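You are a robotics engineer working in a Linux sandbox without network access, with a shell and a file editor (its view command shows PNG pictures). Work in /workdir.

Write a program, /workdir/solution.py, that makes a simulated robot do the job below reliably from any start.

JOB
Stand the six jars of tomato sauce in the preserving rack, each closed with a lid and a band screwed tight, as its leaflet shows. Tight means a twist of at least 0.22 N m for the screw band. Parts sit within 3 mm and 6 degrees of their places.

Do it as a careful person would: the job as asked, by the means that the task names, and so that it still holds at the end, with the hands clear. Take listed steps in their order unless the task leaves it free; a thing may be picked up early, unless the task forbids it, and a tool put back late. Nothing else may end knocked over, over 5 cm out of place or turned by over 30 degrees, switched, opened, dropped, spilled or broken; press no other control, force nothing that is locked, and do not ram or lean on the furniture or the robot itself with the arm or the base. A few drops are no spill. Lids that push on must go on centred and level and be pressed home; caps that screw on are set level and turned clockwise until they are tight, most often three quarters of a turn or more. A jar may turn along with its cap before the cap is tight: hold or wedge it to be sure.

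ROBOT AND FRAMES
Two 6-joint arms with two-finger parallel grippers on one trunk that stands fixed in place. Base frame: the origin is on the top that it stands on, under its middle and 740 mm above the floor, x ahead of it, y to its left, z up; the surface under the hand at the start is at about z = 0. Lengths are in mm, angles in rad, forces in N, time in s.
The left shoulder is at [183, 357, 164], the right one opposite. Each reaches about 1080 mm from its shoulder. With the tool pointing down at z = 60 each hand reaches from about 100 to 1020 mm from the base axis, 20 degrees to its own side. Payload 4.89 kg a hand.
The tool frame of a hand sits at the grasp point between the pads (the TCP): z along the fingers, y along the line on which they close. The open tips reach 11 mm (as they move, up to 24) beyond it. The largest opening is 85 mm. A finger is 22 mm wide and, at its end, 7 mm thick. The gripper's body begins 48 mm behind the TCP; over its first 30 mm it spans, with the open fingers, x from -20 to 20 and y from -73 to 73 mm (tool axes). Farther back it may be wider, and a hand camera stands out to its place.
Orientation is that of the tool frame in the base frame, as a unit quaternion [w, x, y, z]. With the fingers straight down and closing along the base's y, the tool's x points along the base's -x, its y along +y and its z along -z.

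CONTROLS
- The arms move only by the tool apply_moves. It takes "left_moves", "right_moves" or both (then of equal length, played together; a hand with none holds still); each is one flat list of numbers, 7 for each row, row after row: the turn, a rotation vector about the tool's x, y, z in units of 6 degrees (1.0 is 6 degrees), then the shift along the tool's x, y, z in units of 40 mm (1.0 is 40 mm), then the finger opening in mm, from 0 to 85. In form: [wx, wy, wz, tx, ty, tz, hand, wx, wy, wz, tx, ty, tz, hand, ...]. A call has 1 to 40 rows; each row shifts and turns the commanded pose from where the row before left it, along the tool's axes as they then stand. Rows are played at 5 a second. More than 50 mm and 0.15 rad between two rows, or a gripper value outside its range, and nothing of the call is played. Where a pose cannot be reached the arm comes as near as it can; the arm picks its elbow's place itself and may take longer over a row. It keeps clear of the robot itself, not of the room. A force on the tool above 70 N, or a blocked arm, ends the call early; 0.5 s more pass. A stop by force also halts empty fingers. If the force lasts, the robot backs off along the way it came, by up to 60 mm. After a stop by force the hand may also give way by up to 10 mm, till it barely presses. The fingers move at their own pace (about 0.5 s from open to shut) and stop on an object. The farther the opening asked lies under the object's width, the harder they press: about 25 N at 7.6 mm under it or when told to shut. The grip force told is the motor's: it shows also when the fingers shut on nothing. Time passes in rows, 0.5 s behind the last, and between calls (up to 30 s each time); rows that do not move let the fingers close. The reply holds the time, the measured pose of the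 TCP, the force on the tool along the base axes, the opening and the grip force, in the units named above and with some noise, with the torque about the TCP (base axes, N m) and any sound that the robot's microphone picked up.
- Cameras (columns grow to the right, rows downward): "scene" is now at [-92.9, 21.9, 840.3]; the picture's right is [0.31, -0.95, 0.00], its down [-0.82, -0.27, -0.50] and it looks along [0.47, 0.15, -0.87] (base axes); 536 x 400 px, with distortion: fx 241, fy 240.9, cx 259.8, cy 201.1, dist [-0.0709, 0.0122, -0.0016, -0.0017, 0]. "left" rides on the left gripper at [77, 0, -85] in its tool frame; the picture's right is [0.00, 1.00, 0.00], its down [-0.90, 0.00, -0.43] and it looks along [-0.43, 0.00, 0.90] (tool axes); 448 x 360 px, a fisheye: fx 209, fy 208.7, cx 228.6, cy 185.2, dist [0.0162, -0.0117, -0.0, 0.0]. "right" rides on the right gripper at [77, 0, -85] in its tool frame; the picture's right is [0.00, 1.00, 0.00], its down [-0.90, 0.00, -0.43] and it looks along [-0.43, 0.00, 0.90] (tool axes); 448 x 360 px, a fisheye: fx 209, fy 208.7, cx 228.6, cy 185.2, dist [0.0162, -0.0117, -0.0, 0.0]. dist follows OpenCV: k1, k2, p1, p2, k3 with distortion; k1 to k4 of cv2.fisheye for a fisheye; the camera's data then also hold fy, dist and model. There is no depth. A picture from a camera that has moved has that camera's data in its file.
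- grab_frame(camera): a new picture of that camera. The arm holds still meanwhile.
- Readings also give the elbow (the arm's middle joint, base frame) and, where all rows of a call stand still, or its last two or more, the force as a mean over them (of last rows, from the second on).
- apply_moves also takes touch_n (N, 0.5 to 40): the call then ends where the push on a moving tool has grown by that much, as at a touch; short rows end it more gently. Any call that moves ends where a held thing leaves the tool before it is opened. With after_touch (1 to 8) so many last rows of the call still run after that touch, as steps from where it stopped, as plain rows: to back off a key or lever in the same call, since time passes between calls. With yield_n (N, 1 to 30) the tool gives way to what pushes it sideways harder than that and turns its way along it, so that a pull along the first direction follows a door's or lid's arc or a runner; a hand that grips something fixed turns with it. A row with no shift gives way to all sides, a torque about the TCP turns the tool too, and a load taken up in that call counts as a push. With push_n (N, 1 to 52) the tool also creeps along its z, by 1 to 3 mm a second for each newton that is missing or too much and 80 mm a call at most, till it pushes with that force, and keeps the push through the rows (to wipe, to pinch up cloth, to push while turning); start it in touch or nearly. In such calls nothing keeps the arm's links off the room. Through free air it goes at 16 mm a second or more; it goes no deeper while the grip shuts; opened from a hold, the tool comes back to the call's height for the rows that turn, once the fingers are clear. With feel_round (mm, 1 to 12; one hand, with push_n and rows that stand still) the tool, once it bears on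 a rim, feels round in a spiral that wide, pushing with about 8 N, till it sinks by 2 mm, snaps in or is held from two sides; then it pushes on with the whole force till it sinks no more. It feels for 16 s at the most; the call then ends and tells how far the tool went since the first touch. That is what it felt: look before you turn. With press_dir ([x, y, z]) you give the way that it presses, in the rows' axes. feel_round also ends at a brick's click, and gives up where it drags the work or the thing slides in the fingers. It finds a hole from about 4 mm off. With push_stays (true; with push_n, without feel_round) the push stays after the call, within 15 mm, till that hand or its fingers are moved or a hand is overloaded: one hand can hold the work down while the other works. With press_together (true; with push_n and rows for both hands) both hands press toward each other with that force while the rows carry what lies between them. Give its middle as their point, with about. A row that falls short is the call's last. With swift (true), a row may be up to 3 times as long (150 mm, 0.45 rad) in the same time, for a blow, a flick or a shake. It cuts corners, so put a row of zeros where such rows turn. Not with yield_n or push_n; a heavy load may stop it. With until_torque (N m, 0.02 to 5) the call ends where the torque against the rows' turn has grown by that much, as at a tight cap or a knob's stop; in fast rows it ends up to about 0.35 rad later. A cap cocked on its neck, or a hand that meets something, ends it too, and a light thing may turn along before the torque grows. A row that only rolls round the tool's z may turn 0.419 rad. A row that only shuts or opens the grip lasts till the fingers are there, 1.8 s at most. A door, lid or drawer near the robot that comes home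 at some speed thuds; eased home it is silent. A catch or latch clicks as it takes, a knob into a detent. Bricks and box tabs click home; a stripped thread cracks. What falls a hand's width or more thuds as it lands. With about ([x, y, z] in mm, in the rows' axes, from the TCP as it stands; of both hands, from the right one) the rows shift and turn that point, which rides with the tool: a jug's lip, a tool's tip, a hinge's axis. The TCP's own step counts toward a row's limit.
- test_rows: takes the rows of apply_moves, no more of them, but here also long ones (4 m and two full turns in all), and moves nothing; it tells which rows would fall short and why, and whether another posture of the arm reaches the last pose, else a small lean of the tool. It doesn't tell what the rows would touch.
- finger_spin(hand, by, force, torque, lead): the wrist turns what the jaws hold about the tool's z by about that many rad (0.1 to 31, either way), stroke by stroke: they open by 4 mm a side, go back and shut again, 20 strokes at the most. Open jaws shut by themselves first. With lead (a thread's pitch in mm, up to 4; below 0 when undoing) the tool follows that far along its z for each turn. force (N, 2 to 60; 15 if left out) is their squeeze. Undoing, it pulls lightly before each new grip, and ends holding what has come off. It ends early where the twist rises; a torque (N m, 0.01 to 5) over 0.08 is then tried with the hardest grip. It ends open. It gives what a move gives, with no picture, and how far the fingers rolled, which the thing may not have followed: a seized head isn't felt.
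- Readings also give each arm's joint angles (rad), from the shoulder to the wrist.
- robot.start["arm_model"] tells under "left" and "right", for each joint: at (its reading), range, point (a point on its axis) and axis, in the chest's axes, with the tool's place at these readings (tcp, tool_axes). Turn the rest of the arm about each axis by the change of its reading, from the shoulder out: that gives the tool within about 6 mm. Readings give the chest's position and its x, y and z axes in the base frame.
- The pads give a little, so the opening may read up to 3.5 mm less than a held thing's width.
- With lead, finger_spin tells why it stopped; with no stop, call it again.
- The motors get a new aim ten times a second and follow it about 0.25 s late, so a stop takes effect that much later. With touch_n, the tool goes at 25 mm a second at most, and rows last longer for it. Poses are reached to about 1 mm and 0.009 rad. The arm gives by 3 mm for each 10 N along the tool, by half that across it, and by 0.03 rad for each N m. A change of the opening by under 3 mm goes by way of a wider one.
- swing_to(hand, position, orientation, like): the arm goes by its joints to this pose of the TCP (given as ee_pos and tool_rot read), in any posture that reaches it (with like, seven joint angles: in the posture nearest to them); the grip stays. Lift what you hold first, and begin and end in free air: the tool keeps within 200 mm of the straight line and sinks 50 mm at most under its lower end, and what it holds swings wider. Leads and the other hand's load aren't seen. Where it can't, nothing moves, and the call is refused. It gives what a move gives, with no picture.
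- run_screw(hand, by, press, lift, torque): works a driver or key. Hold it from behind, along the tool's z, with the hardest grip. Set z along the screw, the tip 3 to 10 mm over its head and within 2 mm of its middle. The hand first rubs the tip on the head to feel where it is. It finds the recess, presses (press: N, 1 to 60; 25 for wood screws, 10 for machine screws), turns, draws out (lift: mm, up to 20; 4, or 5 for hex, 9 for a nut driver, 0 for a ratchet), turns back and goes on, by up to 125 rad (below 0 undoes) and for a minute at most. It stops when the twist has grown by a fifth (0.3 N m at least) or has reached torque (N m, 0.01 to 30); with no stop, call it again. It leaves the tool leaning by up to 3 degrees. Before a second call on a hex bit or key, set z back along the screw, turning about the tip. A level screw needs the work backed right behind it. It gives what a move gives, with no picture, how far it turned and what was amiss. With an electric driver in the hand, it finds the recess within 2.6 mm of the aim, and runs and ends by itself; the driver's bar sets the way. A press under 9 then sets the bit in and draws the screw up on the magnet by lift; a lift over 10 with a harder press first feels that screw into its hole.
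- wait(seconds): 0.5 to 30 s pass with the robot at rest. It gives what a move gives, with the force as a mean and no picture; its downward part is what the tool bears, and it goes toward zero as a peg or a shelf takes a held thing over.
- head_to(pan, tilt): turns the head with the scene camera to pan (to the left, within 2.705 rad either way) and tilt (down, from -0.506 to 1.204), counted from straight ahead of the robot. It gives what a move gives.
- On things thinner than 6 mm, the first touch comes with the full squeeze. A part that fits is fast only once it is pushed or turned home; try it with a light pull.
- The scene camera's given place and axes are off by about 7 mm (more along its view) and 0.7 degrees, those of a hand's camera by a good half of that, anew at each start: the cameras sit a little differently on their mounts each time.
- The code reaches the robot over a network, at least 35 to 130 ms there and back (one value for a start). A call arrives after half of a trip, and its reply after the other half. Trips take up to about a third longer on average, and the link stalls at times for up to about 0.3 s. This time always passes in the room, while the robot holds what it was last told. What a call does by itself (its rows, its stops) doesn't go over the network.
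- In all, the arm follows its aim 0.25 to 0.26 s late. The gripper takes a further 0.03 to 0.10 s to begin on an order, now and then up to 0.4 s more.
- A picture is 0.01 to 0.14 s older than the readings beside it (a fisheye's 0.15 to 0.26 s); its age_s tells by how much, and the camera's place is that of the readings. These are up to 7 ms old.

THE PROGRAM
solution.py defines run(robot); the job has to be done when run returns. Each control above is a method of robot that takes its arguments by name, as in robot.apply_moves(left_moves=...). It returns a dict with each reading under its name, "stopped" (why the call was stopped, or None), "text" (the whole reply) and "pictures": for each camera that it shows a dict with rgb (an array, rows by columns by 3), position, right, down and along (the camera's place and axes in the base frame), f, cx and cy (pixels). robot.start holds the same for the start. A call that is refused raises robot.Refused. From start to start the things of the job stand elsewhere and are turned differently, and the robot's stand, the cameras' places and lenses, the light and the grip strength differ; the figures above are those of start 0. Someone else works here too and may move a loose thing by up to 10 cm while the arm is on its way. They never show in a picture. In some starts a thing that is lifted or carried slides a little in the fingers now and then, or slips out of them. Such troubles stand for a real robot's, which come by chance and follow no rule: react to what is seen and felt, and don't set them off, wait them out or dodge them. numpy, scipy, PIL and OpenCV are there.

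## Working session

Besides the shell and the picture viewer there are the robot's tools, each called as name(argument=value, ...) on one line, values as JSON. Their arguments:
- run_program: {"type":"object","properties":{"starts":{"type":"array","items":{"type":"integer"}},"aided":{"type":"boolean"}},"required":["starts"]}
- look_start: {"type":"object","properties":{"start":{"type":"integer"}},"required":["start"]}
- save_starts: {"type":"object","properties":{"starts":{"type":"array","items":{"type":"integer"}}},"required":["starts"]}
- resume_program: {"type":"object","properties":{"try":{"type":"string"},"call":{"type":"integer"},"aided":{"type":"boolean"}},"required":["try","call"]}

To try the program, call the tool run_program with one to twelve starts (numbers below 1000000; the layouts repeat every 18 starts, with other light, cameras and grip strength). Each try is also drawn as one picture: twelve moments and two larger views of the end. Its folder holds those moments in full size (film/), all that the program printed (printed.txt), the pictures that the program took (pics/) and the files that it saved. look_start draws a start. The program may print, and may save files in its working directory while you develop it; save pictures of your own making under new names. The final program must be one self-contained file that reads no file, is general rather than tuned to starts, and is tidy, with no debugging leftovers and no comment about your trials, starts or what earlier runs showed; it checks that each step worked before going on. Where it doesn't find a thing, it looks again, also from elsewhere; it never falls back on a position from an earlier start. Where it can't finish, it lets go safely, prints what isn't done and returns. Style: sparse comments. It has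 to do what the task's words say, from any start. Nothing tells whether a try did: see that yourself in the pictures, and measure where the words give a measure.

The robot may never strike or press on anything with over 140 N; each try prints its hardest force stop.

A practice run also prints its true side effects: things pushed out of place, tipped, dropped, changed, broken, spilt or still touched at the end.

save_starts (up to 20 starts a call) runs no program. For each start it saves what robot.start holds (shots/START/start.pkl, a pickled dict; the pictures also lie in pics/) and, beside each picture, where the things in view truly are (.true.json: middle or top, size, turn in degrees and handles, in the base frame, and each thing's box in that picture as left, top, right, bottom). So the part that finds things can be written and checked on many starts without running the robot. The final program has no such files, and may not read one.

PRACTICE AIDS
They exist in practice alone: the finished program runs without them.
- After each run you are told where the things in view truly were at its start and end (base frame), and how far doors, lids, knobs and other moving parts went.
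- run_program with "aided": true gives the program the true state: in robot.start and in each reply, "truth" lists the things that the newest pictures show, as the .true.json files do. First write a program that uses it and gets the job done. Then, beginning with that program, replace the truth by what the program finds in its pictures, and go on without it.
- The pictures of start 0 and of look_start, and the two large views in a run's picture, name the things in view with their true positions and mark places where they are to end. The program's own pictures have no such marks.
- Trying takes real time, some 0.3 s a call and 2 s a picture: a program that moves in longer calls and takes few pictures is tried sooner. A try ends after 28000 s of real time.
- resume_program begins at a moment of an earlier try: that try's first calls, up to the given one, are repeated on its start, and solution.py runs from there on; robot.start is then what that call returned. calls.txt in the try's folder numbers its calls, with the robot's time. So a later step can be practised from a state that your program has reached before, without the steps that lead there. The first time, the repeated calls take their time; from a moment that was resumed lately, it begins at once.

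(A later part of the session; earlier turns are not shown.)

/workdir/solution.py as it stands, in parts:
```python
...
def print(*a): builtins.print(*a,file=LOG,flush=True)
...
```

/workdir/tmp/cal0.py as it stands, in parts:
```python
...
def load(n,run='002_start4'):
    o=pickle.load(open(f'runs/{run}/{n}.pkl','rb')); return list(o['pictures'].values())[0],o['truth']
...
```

View /workdir/tmp/m1.png

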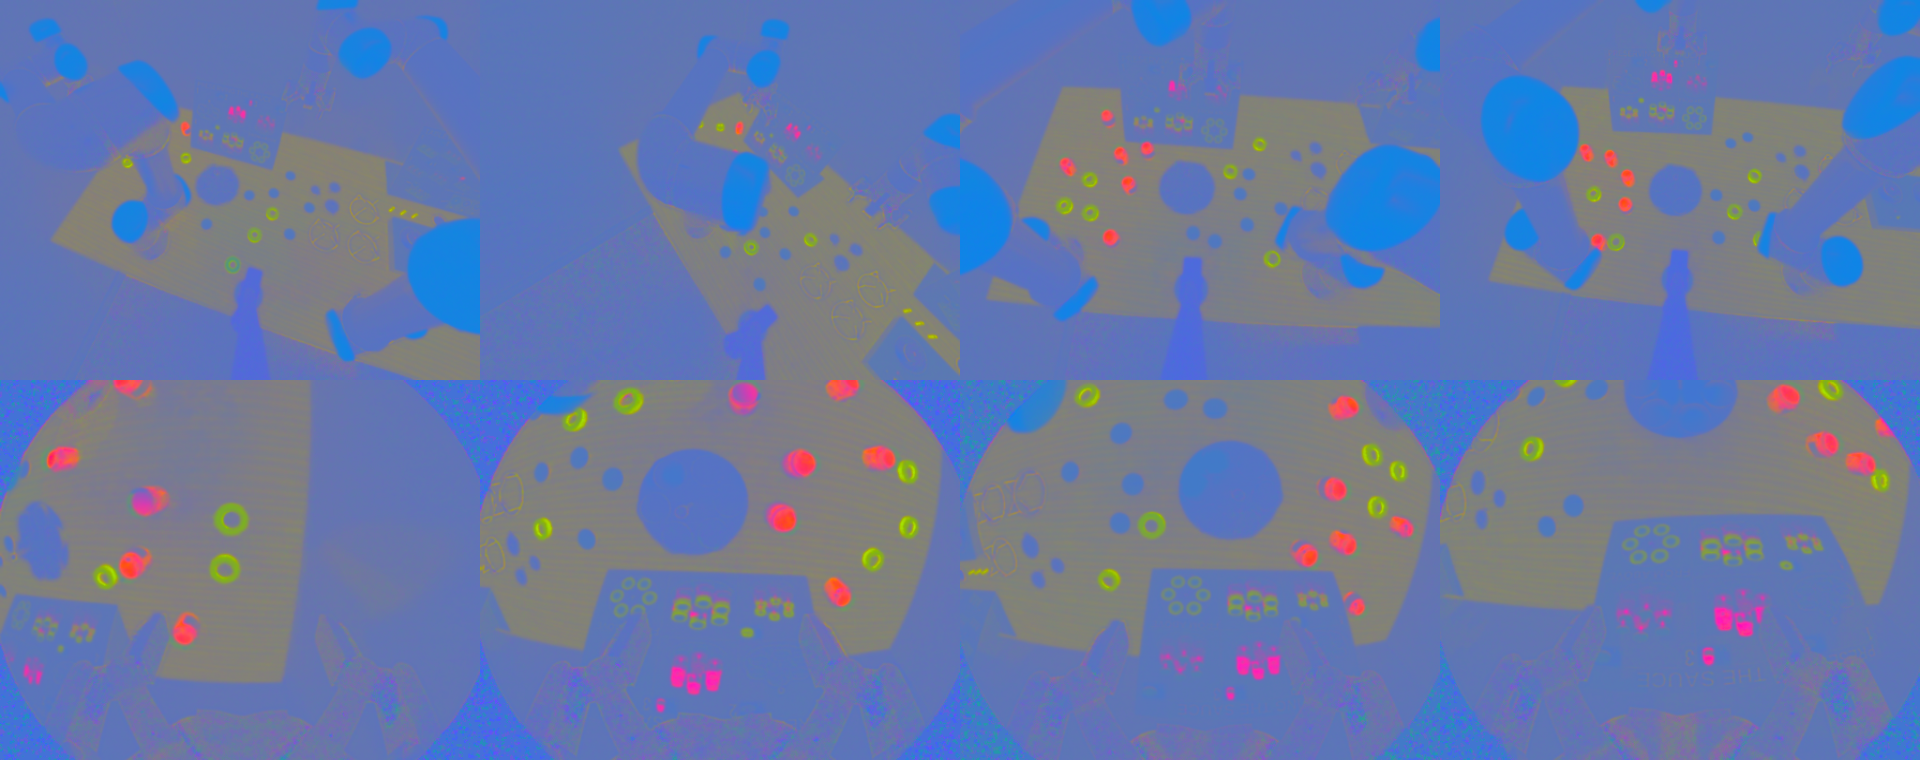

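```bash
cd /workdir && ls -la && ls tmp runs shots shots/0 shots/0/pics && cat tmp/base.py && cat solution.py
```

```text
total 36
drwxr-xr-x  7 agent agent 4096 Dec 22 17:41 .
drwxr-xr-x 22 root  root  4096 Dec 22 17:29 ..
drwxr-xr-x  2 agent agent 4096 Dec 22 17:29 pics
drwxr-xr-x 10 agent agent 4096 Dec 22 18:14 runs
drwxr-xr-x 20 agent agent 4096 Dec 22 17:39 shots
-rw-r--r--  1 agent agent 4743 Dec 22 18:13 solution.py
drwxr-xr-x  3 agent agent 4096 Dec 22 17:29 start0
drwxr-xr-x  2 agent agent 4096 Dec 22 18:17 tmp
runs:
002_start4
003_start4
004_start4
005_start4
006_start4
007_start4
008_start4
009_start4

shots:
0
1
10
11
12
13
14
15
16
17
2
3
4
5
6
7
8
9

shots/0:
pics
start.pkl

shots/0/pics:
000_left.json
000_left.png
000_left.true.json
000_right.json
000_right.png
000_right.true.json
000_scene.json
000_scene.png
000_scene.true.json

tmp:
base.py
cal0.py
col.py
m1.png
m2.png
m3.png
mont.py
scene0.png
scene1.png
scene2.png
import numpy as np, cv2, pickle
from scipy.spatial.transform import Rotation as Rot

def quat_R(q): return Rot.from_quat([q[1],q[2],q[3],q[0]]).as_matrix()
def R_quat(R):
    q=Rot.from_matrix(R).as_quat(); return [float(q[3]),float(q[0]),float(q[1]),float(q[2])]
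DOWN=np.diag([-1.,1,-1])
def down(yaw,pitch=0.):
    return Rot.from_euler('z',yaw).as_matrix()@DOWN@Rot.from_euler('y',pitch).as_matrix()
def project(cam,P):
    P=np.asarray(P,float)-cam['position']
    x,y,z=P@cam['right'],P@cam['down'],P@cam['along']
    d=cam['dist']
    if cam['model']=='fisheye':
        r=np.hypot(x,y)+1e-9; t=np.arctan2(r,z); t2=t*t
        s=t*(1+t2*(d[0]+t2*(d[1]+t2*(d[2]+t2*d[3]))))/r
        a,b=x*s,y*s
    else:
        x,y=x/z,y/z; r2=x*x+y*y; k=1+r2*(d[0]+r2*(d[1]+r2*d[4]))
        a=x*k+2*d[2]*x*y+d[3]*(r2+2*x*x); b=y*k+d[2]*(r2+2*y*y)+2*d[3]*x*y
    return np.stack([cam['f']*a+cam['cx'],cam['fy']*b+cam['cy']],-1)
def rays(cam,uv):
    uv=np.asarray(uv,float).reshape(-1,1,2)
    K=np.array([[cam['f'],0,cam['cx']],[0,cam['fy'],cam['cy']],[0,0,1]])
    n=(cv2.fisheye.undistortPoints(uv,K,np.array(cam['dist'])) if cam['model']=='fisheye' else cv2.undistortPoints(uv,K,np.array(cam['dist']))).reshape(-1,2)
    return n[:,:1]*cam['right']+n[:,1:]*cam['down']+cam['along']
def onplane(cam,uv,z):
    d=rays(cam,uv); return cam['position']+d*((z-cam['position'][2])/d[:,2])[:,None]
class Bot:
    def __init__(s,robot): s.r=robot; s.last=dict(robot.start); s.n=0
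    def upd(s,o): s.last.update(o); return o
    def pose(s,h): return np.array(s.last[h+'_ee_pos'],float),quat_R(s.last[h+'_tool_rot'])
    def rows(s,p,R,p1,R1,op,step=45,ang=0.14):
        rv=Rot.from_matrix(R.T@R1).as_rotvec()
        n=int(max(1,np.ceil(np.linalg.norm(p1-p)/step),np.ceil(np.linalg.norm(rv)/ang)))
        out=[]
        for i in range(n):
            Ri=R@Rot.from_rotvec(rv*i/n).as_matrix()
            out+=[*(rv/n/np.radians(6)),*(Ri.T@(p1-p)/n/40),op]
        return [float(x) for x in out]
    def go(s,h,p1,R1,op,step=45,**k):
        p,R=s.pose(h); rows=s.rows(p,R,np.array(p1,float),R1,op,step)
        for i in range(0,len(rows),280):
            o=s.upd(s.r.apply_moves(**{h+'_moves':rows[i:i+280]},**k))
            if o['stopped']: break
        p,R=s.pose(h)
        print('go',h,np.round(p1,1),'err',np.round(p-p1,2),np.round(np.degrees(Rot.from_matrix(R@R1.T).as_rotvec()),2),'t',o['clock'],o['stopped'],'F',o[h+'_ft_force'],o[h+'_ft_torque'],'op',o[h+'_opening'],o[h+'_finger_force'],'pics',list(o.get('pictures',{})))
        return o
    def shot(s,c,name):
        o=s.upd(s.r.grab_frame(camera=c)); pickle.dump(o,open(name+'.pkl','wb')); return o
class Bot2(Bot):
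    def __init__(s,robot):
        super().__init__(robot); s.cmd={h:s.pose(h) for h in('left','right')}
    def rep(s,h,tag,o):
        p,R=s.pose(h); p1,R1=s.cmd[h]
        print(tag,h,np.round(p,1),'err',np.round(p-p1,1),np.round(np.degrees(Rot.from_matrix(R@R1.T).as_rotvec()),1),'t',o['clock'],o['stopped'],'F',o[h+'_ft_force'],o[h+'_ft_torque'],'op',o[h+'_opening'],o[h+'_finger_force'],{k:v for k,v in o.items() if k not in s.r.start and 'allow' not in k})
    def go(s,h,p1,R1,op,step=45,ang=0.14,**k):
        p,R=s.cmd[h]; p1=np.array(p1,float); rows=s.rows(p,R,p1,R1,op,step,ang)
        o=s.upd(s.r.apply_moves(**{h+'_moves':rows},**k))
        s.cmd[h]=(p1,R1); s.rep(h,'go',o)
        if o['stopped'] or 'push_n' in k or 'touch_n' in k and abs(s.pose(h)[0]-p1).max()>3: s.cmd[h]=s.pose(h)
        return o
    def truth(s,name,near):
        T=[t for t in s.last['truth'] if name in t['name']]
        return min(T,key=lambda t:np.hypot(*(np.array(t['centre'][:2])-near[:2])))
import numpy as np, cv2, pickle
from scipy.spatial.transform import Rotation as Rot

def quat_R(q): return Rot.from_quat([q[1],q[2],q[3],q[0]]).as_matrix()
def R_quat(R):
    q=Rot.from_matrix(R).as_quat(); return [float(q[3]),float(q[0]),float(q[1]),float(q[2])]
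DOWN=np.diag([-1.,1,-1])
def down(yaw,pitch=0.):
    return Rot.from_euler('z',yaw).as_matrix()@DOWN@Rot.from_euler('y',pitch).as_matrix()
def project(cam,P):
    P=np.asarray(P,float)-cam['position']
    x,y,z=P@cam['right'],P@cam['down'],P@cam['along']
    d=cam['dist']
    if cam['model']=='fisheye':
        r=np.hypot(x,y)+1e-9; t=np.arctan2(r,z); t2=t*t
        s=t*(1+t2*(d[0]+t2*(d[1]+t2*(d[2]+t2*d[3]))))/r
        a,b=x*s,y*s
    else:
        x,y=x/z,y/z; r2=x*x+y*y; k=1+r2*(d[0]+r2*(d[1]+r2*d[4]))
        a=x*k+2*d[2]*x*y+d[3]*(r2+2*x*x); b=y*k+d[2]*(r2+2*y*y)+2*d[3]*x*y
    return np.stack([cam['f']*a+cam['cx'],cam['fy']*b+cam['cy']],-1)
def rays(cam,uv):
    uv=np.asarray(uv,float).reshape(-1,1,2)
    K=np.array([[cam['f'],0,cam['cx']],[0,cam['fy'],cam['cy']],[0,0,1]])
    n=(cv2.fisheye.undistortPoints(uv,K,np.array(cam['dist'])) if cam['model']=='fisheye' else cv2.undistortPoints(uv,K,np.array(cam['dist']))).reshape(-1,2)
    return n[:,:1]*cam['right']+n[:,1:]*cam['down']+cam['along']
def onplane(cam,uv,z):
    d=rays(cam,uv); return cam['position']+d*((z-cam['position'][2])/d[:,2])[:,None]
class Bot:
    def __init__(s,robot): s.r=robot; s.last=dict(robot.start); s.n=0
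    def upd(s,o): s.last.update(o); return o
    def pose(s,h): return np.array(s.last[h+'_ee_pos'],float),quat_R(s.last[h+'_tool_rot'])
    def rows(s,p,R,p1,R1,op,step=45,ang=0.14):
        rv=Rot.from_matrix(R.T@R1).as_rotvec()
        n=int(max(1,np.ceil(np.linalg.norm(p1-p)/step),np.ceil(np.linalg.norm(rv)/ang)))
        out=[]
        for i in range(n):
            Ri=R@Rot.from_rotvec(rv*i/n).as_matrix()
            out+=[*(rv/n/np.radians(6)),*(Ri.T@(p1-p)/n/40),op]
        return [float(x) for x in out]
    def go(s,h,p1,R1,op,step=45,**k):
        p,R=s.pose(h); rows=s.rows(p,R,np.array(p1,float),R1,op,step)
        for i in range(0,len(rows),280):
            o=s.upd(s.r.apply_moves(**{h+'_moves':rows[i:i+280]},**k))
            if o['stopped']: break
        p,R=s.pose(h)
        print('go',h,np.round(p1,1),'err',np.round(p-p1,2),np.round(np.degrees(Rot.from_matrix(R@R1.T).as_rotvec()),2),'t',o['clock'],o['stopped'],'F',o[h+'_ft_force'],o[h+'_ft_torque'],'op',o[h+'_opening'],o[h+'_finger_force'],'pics',list(o.get('pictures',{})))
        return o
    def shot(s,c,name):
        o=s.upd(s.r.grab_frame(camera=c)); pickle.dump(o,open(name+'.pkl','wb')); return o
class Bot2(Bot):
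    def __init__(s,robot):
        super().__init__(robot); s.cmd={h:s.pose(h) for h in('left','right')}
    def rep(s,h,tag,o):
        p,R=s.pose(h); p1,R1=s.cmd[h]
        print(tag,h,np.round(p,1),'err',np.round(p-p1,1),np.round(np.degrees(Rot.from_matrix(R@R1.T).as_rotvec()),1),'t',o['clock'],o['stopped'],'F',o[h+'_ft_force'],o[h+'_ft_torque'],'op',o[h+'_opening'],o[h+'_finger_force'],{k:v for k,v in o.items() if k not in s.r.start and 'allow' not in k})
    def go(s,h,p1,R1,op,step=45,ang=0.14,**k):
        p,R=s.cmd[h]; p1=np.array(p1,float); rows=s.rows(p,R,p1,R1,op,step,ang)
        o=s.upd(s.r.apply_moves(**{h+'_moves':rows},**k))
        s.cmd[h]=(p1,R1); s.rep(h,'go',o)
        if o['stopped'] or 'push_n' in k or 'touch_n' in k and abs(s.pose(h)[0]-p1).max()>3: s.cmd[h]=s.pose(h)
        return o
    def truth(s,name,near):
        T=[t for t in s.last['truth'] if name in t['name']]
        return min(T,key=lambda t:np.hypot(*(np.array(t['centre'][:2])-near[:2])))
import builtins
LOG=open('log.txt','w')
def print(*a): builtins.print(*a,file=LOG,flush=True)
def run(robot):
    b=Bot2(robot); h='left'; c=np.array([330,120])
    def mv(rows,**k):
        o=b.upd(robot.apply_moves(left_moves=rows,**k))
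        B,J=b.truth('band',c),b.truth('sauce',c)
        print(k,o['left_ft_force'],o['left_ft_torque'][2],o['right_ft_torque'][2],round(np.degrees(o['left_joint angles'][-1]),1),(o['stopped'] or '')[29:50],B['yaw'],J['yaw'],'rel',(B['yaw']-J['yaw']+180)%360-180,[k for k in o if k not in robot.start and 'mean' not in k and 'stopped' not in k and 'allow' not in k])
    b.go(h,[330,120,300],down(1.65),0)
    b.go('right',[420,-200,330],down(0),85); b.go('right',[330,-40,380],down(np.pi/2,-1.1),85); b.go('right',[330,10,290],down(np.pi/2,-1.1),85); R=down(np.pi/2,-1.5)
    b.go('right',[330,40,235],R,85); b.shot('right','t'); b.go('right',[330,110,235],R,85); b.go('right',[330,110,235],R,0)
    for i in range(14): mv([0,0,1/6,0,0,0,0])
    for t in(.3,.4,.5): 
        mv([0,0,-1/6,0,0,0,0]); mv([0,0,1/6,0,0,0,0]*8,until_torque=t)
```

View /workdir/start0/pics/000_scene.png

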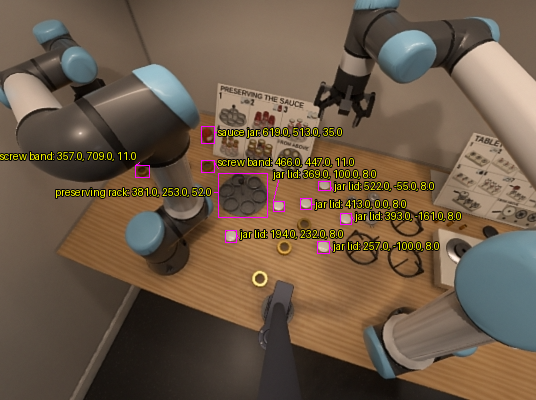

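```bash
cd /workdir && cat > tmp/lay.py <<'E'
import pickle,json,glob,numpy as np
for s in range(18):
    st=pickle.load(open(f'shots/{s}/start.pkl','rb'))
    T={}
    for f in glob.glob(f'shots/{s}/pics/*.true.json'):
        j=json.load(open(f))
        L=j if isinstance(j,list) else j.get('things',j)
        for t in L:
            c=t.get('centre') or t.get('middle')
            T[(t['name'],tuple(np.round(c)))]=t
    print(s,'L',st['left_ee_pos'],'R',st['right_ee_pos'],'head',st['head pan, tilt'],'cam',np.round(st['pictures']['scene']['position']),round(st['pictures']['scene']['f']))
    for n in ('rack','sauce','lid','band'):
        print('   ',n,[tuple(int(x) for x in k[1][:2]) for k in T if n in k[0]])
E
python3 tmp/lay.py; cat shots/0/pics/000_scene.true.json | head -50; python3 -c "
import pickle;s=pickle.load(open('shots/0/start.pkl','rb'));print(s.keys());print(s['arm_model']);print(s['text'][:3000])"
```

```text
0 L [369.0, 729.3, 283.1] R [474.4, -17.4, 384.8] head [0.316, 1.049] cam [-93.  22. 840.] 241
    rack [(381, 253)]
    sauce [(426, 538), (213, 394), (570, 617), (318, 581), (107, 550), (619, 513)]
    lid [(413, 0), (194, 232), (369, 100), (257, -100), (522, -55), (393, -161)]
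    band [(357, 709), (446, 696), (466, 447)]
1 L [326.3, 727.9, 334.1] R [539.6, -154.1, 350.7] head [0.323, 1.07] cam [-94.  22. 839.] 272
    rack [(187, 215)]
    sauce [(275, 441), (322, 559), (407, 97), (231, 606), (224, 520), (618, 557)]
    lid [(381, 239), (399, -145), (499, 106), (281, 5), (501, 246), (405, 19)]
    band [(411, 341), (371, 668), (519, 545)]
2 L [558.0, -58.5, 319.7] R [362.5, -538.0, 318.9] head [-0.031, 1.134] cam [-96.  -2. 835.] 236
    rack [(310, -51)]
    sauce [(272, 111), (433, 140), (522, 325), (317, 202), (126, 152), (495, -57)]
    lid [(475, -142), (64, -153), (346, -256), (291, -423), (231, -220), (475, -278)]
    band [(223, 302), (432, 383), (465, 226)]
3 L [466.0, -90.1, 308.7] R [653.2, -281.9, 308.3] head [0.068, 1.136] cam [-96.   4. 834.] 271
    rack [(305, -11)]
    sauce [(144, 168), (68, 298), (435, 444), (155, 285), (414, 179), (444, 265)]
    lid [(76, -97), (278, -182), (368, -167), (78, -204), (271, -364), (358, -241)]
    band [(270, 419), (309, 222), (533, 281)]
4 L [554.7, 85.0, 307.7] R [565.3, -439.4, 371.6] head [0.197, 1.112] cam [-95.  13. 836.] 258
    rack [(272, 79)]
    sauce [(216, 250), (346, 256), (428, 223), (310, 386), (504, 383), (422, 338)]
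    lid [(469, -209), (233, -76), (308, -74), (127, -200), (296, -270), (420, -91)]
    band [(213, 434), (106, 278), (340, 510)]
5 L [405.9, 504.1, 321.4] R [386.9, 31.2, 332.8] head [0.949, 0.988] cam [-116.   61.  845.] 238
    rack [(376, 443)]
    sauce [(188, 532), (298, 625), (545, 742), (130, 710), (259, 789), (394, 599)]
    lid [(78, 253), (317, 295), (433, 215), (261, 220), (269, 107), (112, 85)]
    band [(264, 892), (390, 921), (475, 829)]
6 L [559.1, -47.5, 313.7] R [420.8, -507.1, 351.4] head [-0.009, 1.114] cam [-94.  -1. 836.] 259
    rack [(383, -65)]
    sauce [(345, 209), (259, 87), (136, 238), (141, 138), (438, 276), (443, 120)]
    lid [(91, -135), (527, -386), (400, -217), (147, -240), (454, -293), (352, -368)]
    band [(247, 385), (227, 208), (586, 299)]
7 L [514.2, 224.5, 359.2] R [521.9, -205.7, 383.1] head [0.504, 1.026] cam [-97.  35. 842.] 242
    rack [(304, 143)]
    sauce [(358, 313), (106, 221), (445, 388), (442, 598), (240, 588), (494, 513)]
    lid [(314, -211), (259, -127), (120, 39), (302, -49), (352, -114), (445, -29)]
    band [(346, 401), (350, 501), (200, 400)]
8 L [537.6, 160.4, 297.8] R [600.7, -216.6, 287.4] head [0.349, 1.086] cam [-96.  23. 838.] 256
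    rack [(224, 170)]
    sauce [(444, 313), (392, 495), (198, 369), (453, 174), (347, 397), (530, 401)]
    lid [(277, -4), (351, -8), (178, -202), (267, -121), (327, -222), (617, -158)]
    band [(584, 531), (186, 587), (478, 584)]
9 L [388.2, -16.4, 362.1] R [449.0, -482.3, 321.6] head [0.061, 1.107] cam [-94.   4. 836.] 288
    rack [(335, 36)]
    sauce [(371, 474), (312, 236), (454, 190), (129, 262), (590, 370), (426, 285)]
    lid [(315, -155), (169, 4), (147, -69), (269, -296), (207, -175), (393, -189)]
    band [(232, 454), (214, 357), (335, 389)]
10 L [560.9, 16.3, 355.6] R [512.5, -595.5, 311.0] head [0.147, 1.045] cam [-90.  10. 841.] 248
    rack [(333, 50)]
    sauce [(137, 220), (237, 387), (477, 216), (223, 243), (345, 282), (466, 310)]
    lid [(496, -129), (345, -109), (422, -137), (151, -309), (276, -126), (379, -219)]
    band [(361, 370), (346, 477), (504, 393)]
11 L [561.1, 13.7, 314.3] R [523.9, -559.4, 382.5] head [0.105, 1.042] cam [-89.   7. 841.] 300
    rack [(390, 60)]
    sauce [(171, 219), (213, 437), (618, 391), (311, 472), (443, 257), (375, 383)]
    lid [(309, -95), (210, -319), (561, -278), (458, -285), (207, -144), (297, -194)]
    band [(186, 327), (483, 355), (502, 486)]
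12 L [559.4, 44.2, 333.5] R [635.0, -491.2, 295.7] head [0.106, 1.121] cam [-95.   7. 836.] 270
    rack [(311, 36)]
    sauce [(218, 205), (85, 271), (415, 401), (299, 498), (324, 217), (399, 298)]
    lid [(235, -331), (147, -129), (299, -117), (567, -244), (274, -257), (529, -172)]
    band [(257, 337), (96, 218), (435, 492)]
13 L [493.8, 398.4, 375.0] R [653.3, -282.0, 271.9] head [0.492, 1.164] cam [-106.   29.  833.] 250
    rack [(367, 249)]
    sauce [(194, 344), (312, 426), (312, 554), (476, 413), (158, 486), (443, 523)]
    lid [(190, -24), (232, 73), (449, 87), (576, -35), (104, -65), (466, 17)]
    band [(482, 644), (387, 649), (536, 563)]
14 L [497.0, 474.7, 341.6] R [548.5, -116.4, 333.2] head [0.475, 1.103] cam [-101.   30.  837.] 270
    rack [(284, 142)]
    sauce [(237, 472), (474, 383), (72, 247), (207, 305), (358, 313), (373, 391)]
    lid [(234, -109), (84, 149), (393, -25), (286, -21), (373, -105), (91, -126)]
    band [(347, 525), (175, 580), (530, 508)]
15 L [547.3, 123.3, 281.3] R [558.4, -373.1, 366.5] head [0.197, 1.066] cam [-92.  14. 839.] 250
    rack [(377, 50)]
    sauce [(323, 409), (352, 318), (447, 229), (197, 188), (312, 232), (145, 304)]
    lid [(391, -118), (481, -169), (254, -200), (137, 73), (371, -214), (260, -313)]
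    band [(201, 436), (404, 406), (581, 417)]
16 L [385.3, -47.9, 294.5] R [377.1, -527.9, 343.5] head [-0.005, 1.127] cam [-95.  -0. 835.] 314
    rack [(359, -48)]
    sauce [(273, 137), (393, 121), (478, 124), (296, 353), (386, 224), (160, 76)]
    lid [(161, -323), (385, -304), (365, -225), (288, -277), (535, -396), (444, -227)]
    band [(388, 403), (114, 247), (452, 306)]
17 L [555.4, 79.3, 337.1] R [519.0, -335.1, 314.2] head [0.302, 1.169] cam [-101.   18.  832.] 298
    rack [(297, 92)]
    sauce [(242, 448), (358, 453), (396, 258), (145, 258), (296, 271), (388, 346)]
    lid [(147, -1), (208, -88), (275, -81), (346, -137), (504, -141), (98, -148)]
    band [(231, 566), (225, 351), (468, 458)]
{"time_s": 0.0, "things": [{"name": "preserving rack", "centre": [381.0, 253.0, 52.0], "size": [202.0, 202.0, 103.0], "yaw": -84.0, "tilt": 0, "foot_top_z": [0.0, 103.0], "box": [218, 173, 267, 217]}, {"name": "sauce jar", "centre": [426.0, 538.0, 35.0], "size": [52.0, 52.0, 70.0], "yaw": -74.0, "tilt": 0, "foot_top_z": [0.0, 70.0]}, {"name": "jar lid", "centre": [413.0, 0.0, 8.0], "size": [43.0, 43.0, 15.0], "yaw": -2.0, "tilt": 0, "foot_top_z": [0.0, 15.0], "box": [300, 198, 311, 209]}, {"name": "sauce jar", "centre": [213.0, 394.0, 35.0], "size": [52.0, 52.0, 70.0], "yaw": 19.0, "tilt": 0, "foot_top_z": [0.0, 70.0]}, {"name": "jar lid", "centre": [194.0, 232.0, 8.0], "size": [43.0, 43.0, 15.0], "yaw": -125.0, "tilt": 0, "foot_top_z": [0.0, 15.0], "box": [225, 230, 236, 242]}, {"name": "sauce jar", "centre": [570.0, 617.0, 35.0], "size": [52.0, 52.0, 70.0], "yaw": -170.0, "tilt": 0, "foot_top_z": [0.0, 70.0]}, {"name": "jar lid", "centre": [369.0, 100.0, 8.0], "size": [43.0, 43.0, 15.0], "yaw": -85.0, "tilt": 0, "foot_top_z": [0.0, 15.0], "box": [273, 201, 284, 211]}, {"name":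 "sauce jar", "centre": [318.0, 581.0, 35.0], "size": [52.0, 52.0, 70.0], "yaw": 2.0, "tilt": 0, "foot_top_z": [0.0, 70.0]}, {"name": "jar lid", "centre": [257.0, -100.0, 8.0], "size": [43.0, 43.0, 15.0], "yaw": 98.0, "tilt": 0, "foot_top_z": [0.0, 15.0], "box": [317, 241, 329, 253]}, {"name": "sauce jar", "centre": [107.0, 550.0, 35.0], "size": [52.0, 52.0, 70.0], "yaw": 172.0, "tilt": 0, "foot_top_z": [0.0, 70.0]}, {"name": "jar lid", "centre": [522.0, -55.0, 8.0], "size": [43.0, 43.0, 15.0], "yaw": 15.0, "tilt": 0, "foot_top_z": [0.0, 15.0], "box": [318, 181, 330, 190]}, {"name": "sauce jar", "centre": [619.0, 513.0, 35.0], "size": [52.0, 52.0, 70.0], "yaw": 8.0, "tilt": 0, "foot_top_z": [0.0, 70.0], "box": [201, 126, 214, 143]}, {"name": "jar lid", "centre": [393.0, -161.0, 8.0], "size": [43.0, 43.0, 15.0], "yaw": -91.0, "tilt": 0, "foot_top_z": [0.0, 15.0], "box": [340, 213, 351, 224]}, {"name": "screw band", "centre": [357.0, 709.0, 11.0], "size": [52.0, 52.0, 21.0], "yaw": 159.0, "tilt": 0, "foot_top_z": [0.0, 21.0], "box": [135, 165, 149, 177]}, {"name": "screw band", "centre": [446.0, 696.0, 11.0], "size": [52.0, 52.0, 21.0], "yaw": 32.0, "tilt": 0, "foot_top_z": [0.0, 21.0]}, {"name": "screw band", "centre": [466.0, 447.0, 11.0], "size": [52.0, 52.0, 21.0], "yaw": 110.0, "tilt": 0, "foot_top_z": [0.0, 21.0], "box": [201, 160, 214, 172]}]}dict_keys(['stopped', 'text', 'clock', 'left_ee_pos', 'left_tool_rot', 'left_ft_force', 'left_ft_torque', 'left_opening', 'left_finger_force', 'left_joint angles', 'left_elbow', 'right_ee_pos', 'right_tool_rot', 'right_ft_force', 'right_ft_torque', 'right_opening', 'right_finger_force', 'right_joint angles', 'right_elbow', 'chest position', 'chest axes', 'head pan, tilt', 'pictures', 'arm_model'])
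{'left': {'at': [-1.09816, -0.1693, 0.0, 1.88827, 1.71932, 1.5708, -1.09816], 'range': [[-2.96706, 2.96706], [-1.65806, 1.95477], [0.0, 0.0], [0.03491, 2.86234], [-1.15192, 4.76475], [-2.96706, 2.96706], [-3.05433, 3.05433]], 'point': [[60.0, 420.0, 0.0], [182.9, 357.2, 0.0], [182.9, 357.2, 0.0], [33.6, 353.1, 419.0], [210.2, 698.3, 361.1], [323.2, 640.4, 361.1], [368.8, 729.5, 261.1]], 'axis': [[0.0, 0.0, -1.0], [-0.8903, 0.4553, 0.0], [0.0, 0.0, 0.0], [-0.8903, 0.4553, 0.0], [0.8903, -0.4553, 0.0], [0.4553, 0.8903, 0.0002], [-0.0001, -0.0002, 1.0]], 'slides': [False, False, False, False, False, False, False], 'tcp': [368.8, 729.5, 119.0], 'tool_axes': [[-1.0, 0.0, -0.0001], [0.0, 1.0, 0.0002], [0.0001, 0.0002, -1.0]]}, 'right': {'at': [0.53686, 0.17122, 0.0, 1.28666, 1.45805, 1.5708, 0.53704], 'range': [[-2.96706, 2.96706], [-1.65806, 1.95477], [0.0, 0.0], [0.03491, 2.86234], [-1.15192, 4.76475], [-2.96706, 2.96706], [-3.05433, 3.05433]], 'point': [[60.0, -420.0, 0.0], [-10.6, -301.4, 0.0], [-10.6, -301.4, 0.0], [118.7, -376.9, 418.8], [453.4, -177.8, 463.0], [388.4, -68.6, 463.0], [474.4, -17.5, 363.0]], 'axis': [[0.0, 0.0, 1.0], [-0.5114, 0.8593, 0.0], [0.0, 0.0, 0.0], [-0.5114, 0.8593, 0.0], [0.5114, -0.8593, 0.0], [-0.8594, -0.5114, -0.0002], [0.0002, 0.0002, -1.0]], 'slides': [False, False, False, False, False, False, False], 'tcp': [474.4, -17.4, 221.0], 'tool_axes': [[-1.0, 0.0002, -0.0002], [0.0002, 1.0, 0.0002], [0.0002, 0.0002, -1.0]]}}
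clock: 0.0
left_ee_pos: [369.0, 729.3, 283.1]
left_tool_rot: [0.0, 0.0, 1.0, 0.0]
left_ft_force: [0.1, 0.3, 0.3]
left_ft_torque: [-0.01, 0.02, -0.01]
left_opening: 85.4
left_finger_force: 0.0
left_joint angles: [-1.098, -0.169, 0.0, 1.888, 1.719, 1.571, -1.098]
left_elbow: [32.8, 352.0, 583.1]
right_ee_pos: [474.4, -17.4, 384.8]
right_tool_rot: [0.0, 0.0, 1.0, 0.0]
right_ft_force: [0.7, 0.6, 0.0]
right_ft_torque: [-0.03, -0.01, -0.01]
right_opening: 85.3
right_finger_force: 0.1
right_joint angles: [0.538, 0.171, 0.0, 1.286, 1.457, 1.571, 0.538]
right_elbow: [120.7, -375.4, 581.9]
chest position: [0.0, -0.0, 164.0]
chest axes: [[1.0, -0.0002, 0.0], [0.0002, 1.0, 0.0], [0.0, 0.0, 1.0]]
head pan, tilt: [0.316, 1.049]
```

View /workdir/tmp/scene0.png

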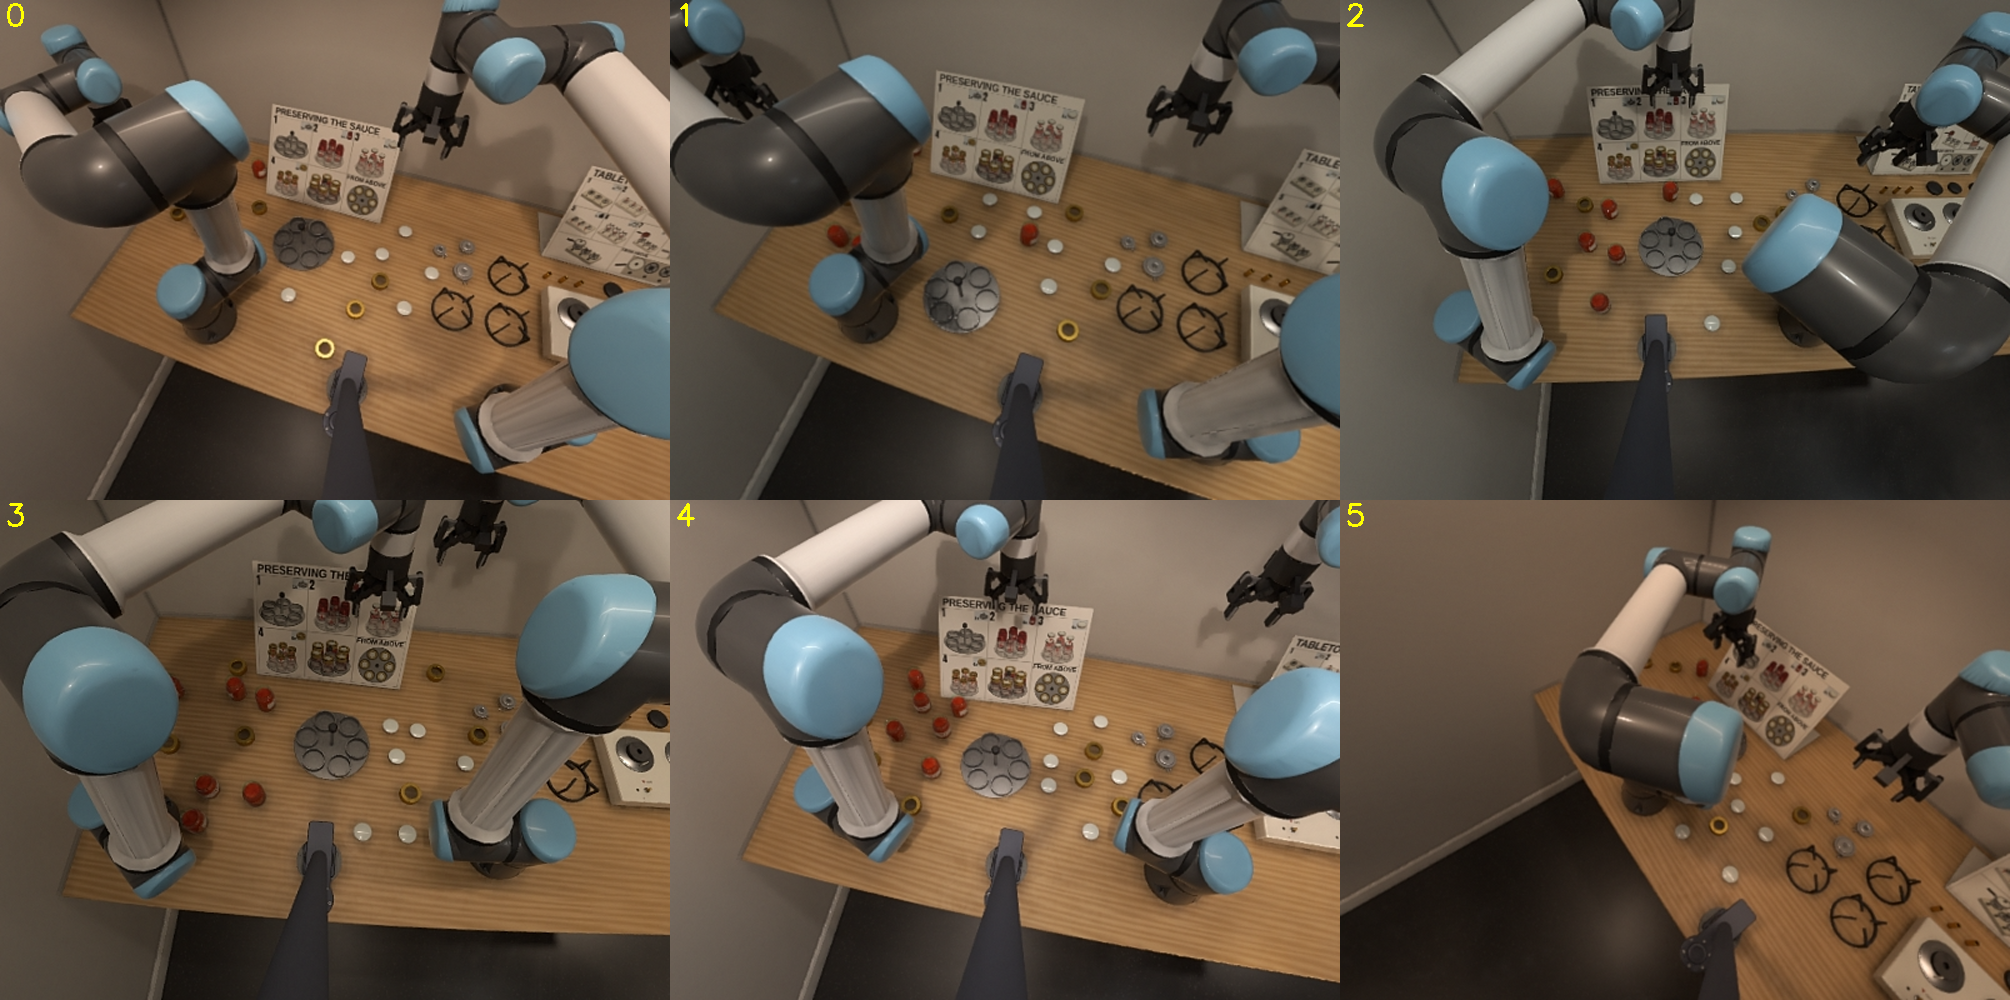

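```bash
cd /workdir && for r in runs/*; do echo $r $(ls $r/pics | grep -c png) $(ls $r | tr '\n' ' ' | cut -c1-200); done; cat tmp/mont.py; cat tmp/col.py; ls runs/003_start4/pics | head -20
```

```text
runs/002_start4 16 a1.pkl a10.pkl a11.pkl a12.pkl a2.pkl a3.pkl a4.pkl a5.pkl a5b.pkl a6.pkl a7.pkl a8.pkl a9.pkl calls.txt film film.png pics printed.txt solution.py
runs/003_start4 18 b1.pkl b2.pkl b3.pkl calls.txt film film.png g0.pkl g1.pkl g2.pkl g3.pkl j0.pkl j1.pkl j2.pkl j3.pkl l0.pkl l1.pkl l2.pkl l3.pkl pics printed.txt solution.py
runs/004_start4 12 band.pkl calls.txt film film.png jar4.pkl jar5.pkl jarin4.pkl jarin5.pkl lid4.pkl lid5.pkl lidon4.pkl lidon5.pkl pics printed.txt solution.py
runs/005_start4 2 band.pkl calls.txt end.pkl film film.png log.txt pics printed.txt solution.py
runs/006_start4 0 calls.txt film film.png log.txt printed.txt solution.py
runs/007_start4 0 calls.txt film film.png log.txt printed.txt solution.py
runs/008_start4 1 calls.txt film film.png log.txt pics printed.txt solution.py t.pkl
runs/009_start4 1 calls.txt film film.png log.txt pics printed.txt solution.py t.pkl
import pickle, numpy as np, cv2, json, glob
for g in range(3):
    ims=[]
    for i in range(6*g,6*g+6):
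        s=pickle.load(open(f'shots/{i}/start.pkl','rb'))
        im=cv2.resize(s['pictures']['scene']['rgb'],(670,500),interpolation=cv2.INTER_CUBIC)
        cv2.putText(im,str(i),(5,25),0,1,(255,255,0),2)
        ims.append(im)
    m=np.vstack([np.hstack(ims[:3]),np.hstack(ims[3:])])
    cv2.imwrite(f'tmp/scene{g}.png',m[...,::-1])
for i in range(18):
    s=pickle.load(open(f'shots/{i}/start.pkl','rb'))
    T={}
    for f in glob.glob(f'shots/{i}/pics/*.true.json'):
        for t in json.load(open(f))['things']:
            T[(t['name'],tuple(t['centre']))]=t
    print('==',i,s['left_ee_pos'],s['right_ee_pos'],s['head pan, tilt'],s['chest position'],{c:(p['rgb'].shape,p['f'],p['model']) for c,p in s['pictures'].items()})
    for n in sorted(set(k[0] for k in T)):
        print('  ',n,set(tuple(t['size']) for k,t in T.items() if k[0]==n),[(tuple(int(x) for x in t['centre']),t['tilt']) if n!='preserving rack' else (t['centre'],t['yaw']) for k,t in T.items() if k[0]==n])
import sys,json; sys.path.insert(0,'tmp')
from base import *
def chroma(rgb):
    L=np.log(rgb.astype(np.float32)+6); return np.stack([L[...,1]-L[...,0],L[...,2]-L[...,1]],-1)
def samp(p,P):
    uv=project(p,np.array(P,float).reshape(-1,3)); ok=(uv[:,0]>2)&(uv[:,1]>2)&(uv[:,0]<p['rgb'].shape[1]-3)&(uv[:,1]<p['rgb'].shape[0]-3)
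    uv=np.round(uv[ok]).astype(int); return p['rgb'][uv[:,1],uv[:,0]]
ims=[]
for i in range(18):
    s=pickle.load(open(f'shots/{i}/start.pkl','rb'))
    out=[]
    for c in('scene','left','right'):
        p=s['pictures'][c]; T=json.load(open(f'shots/{i}/pics/000_{c}.true.json'))['things']
        X,Y=np.meshgrid(np.arange(0,480,10),np.arange(-300,500,10)); w=samp(p,np.stack([X,Y,0*X],-1)); w=w[w.max(1)>50]
        ch=chroma(w); m=np.median(ch[(ch[:,0]<-0.15)&(ch[:,1]<-0.15)],0)
        out.append(f"{c[0]} {np.median(w,0).astype(int)} {m[0]:.2f} {m[1]:.2f}")
        if i in(0,5,9,12) and c!='right':
            d=chroma(cv2.GaussianBlur(p['rgb'],(0,0),0.7))-m
            v=np.clip(np.stack([128-d[...,0]*200,128+0*d[...,0]+(d[...,0]-d[...,1])*100,128+d[...,1]*200],-1),0,255).astype(np.uint8)
            ims.append(cv2.resize(v,(480,380)))
    print(i,' | '.join(out))
cv2.imwrite('tmp/m1.png',np.vstack([np.hstack(ims[0::2]),np.hstack(ims[1::2])])[...,::-1])
000_left.json
000_left.png
000_right.json
000_right.png
000_scene.json
000_scene.png
037_right.json
037_right.png
040_right.json
040_right.png
044_right.json
044_right.png
047_right.json
047_right.png
055_left.json
055_left.png
059_left.json
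059_left.png
065_right.json
065_right.pngls: cannot access 'runs/006_start4/pics': No such file or directory
ls: cannot access 'runs/007_start4/pics': No such file or directory
```

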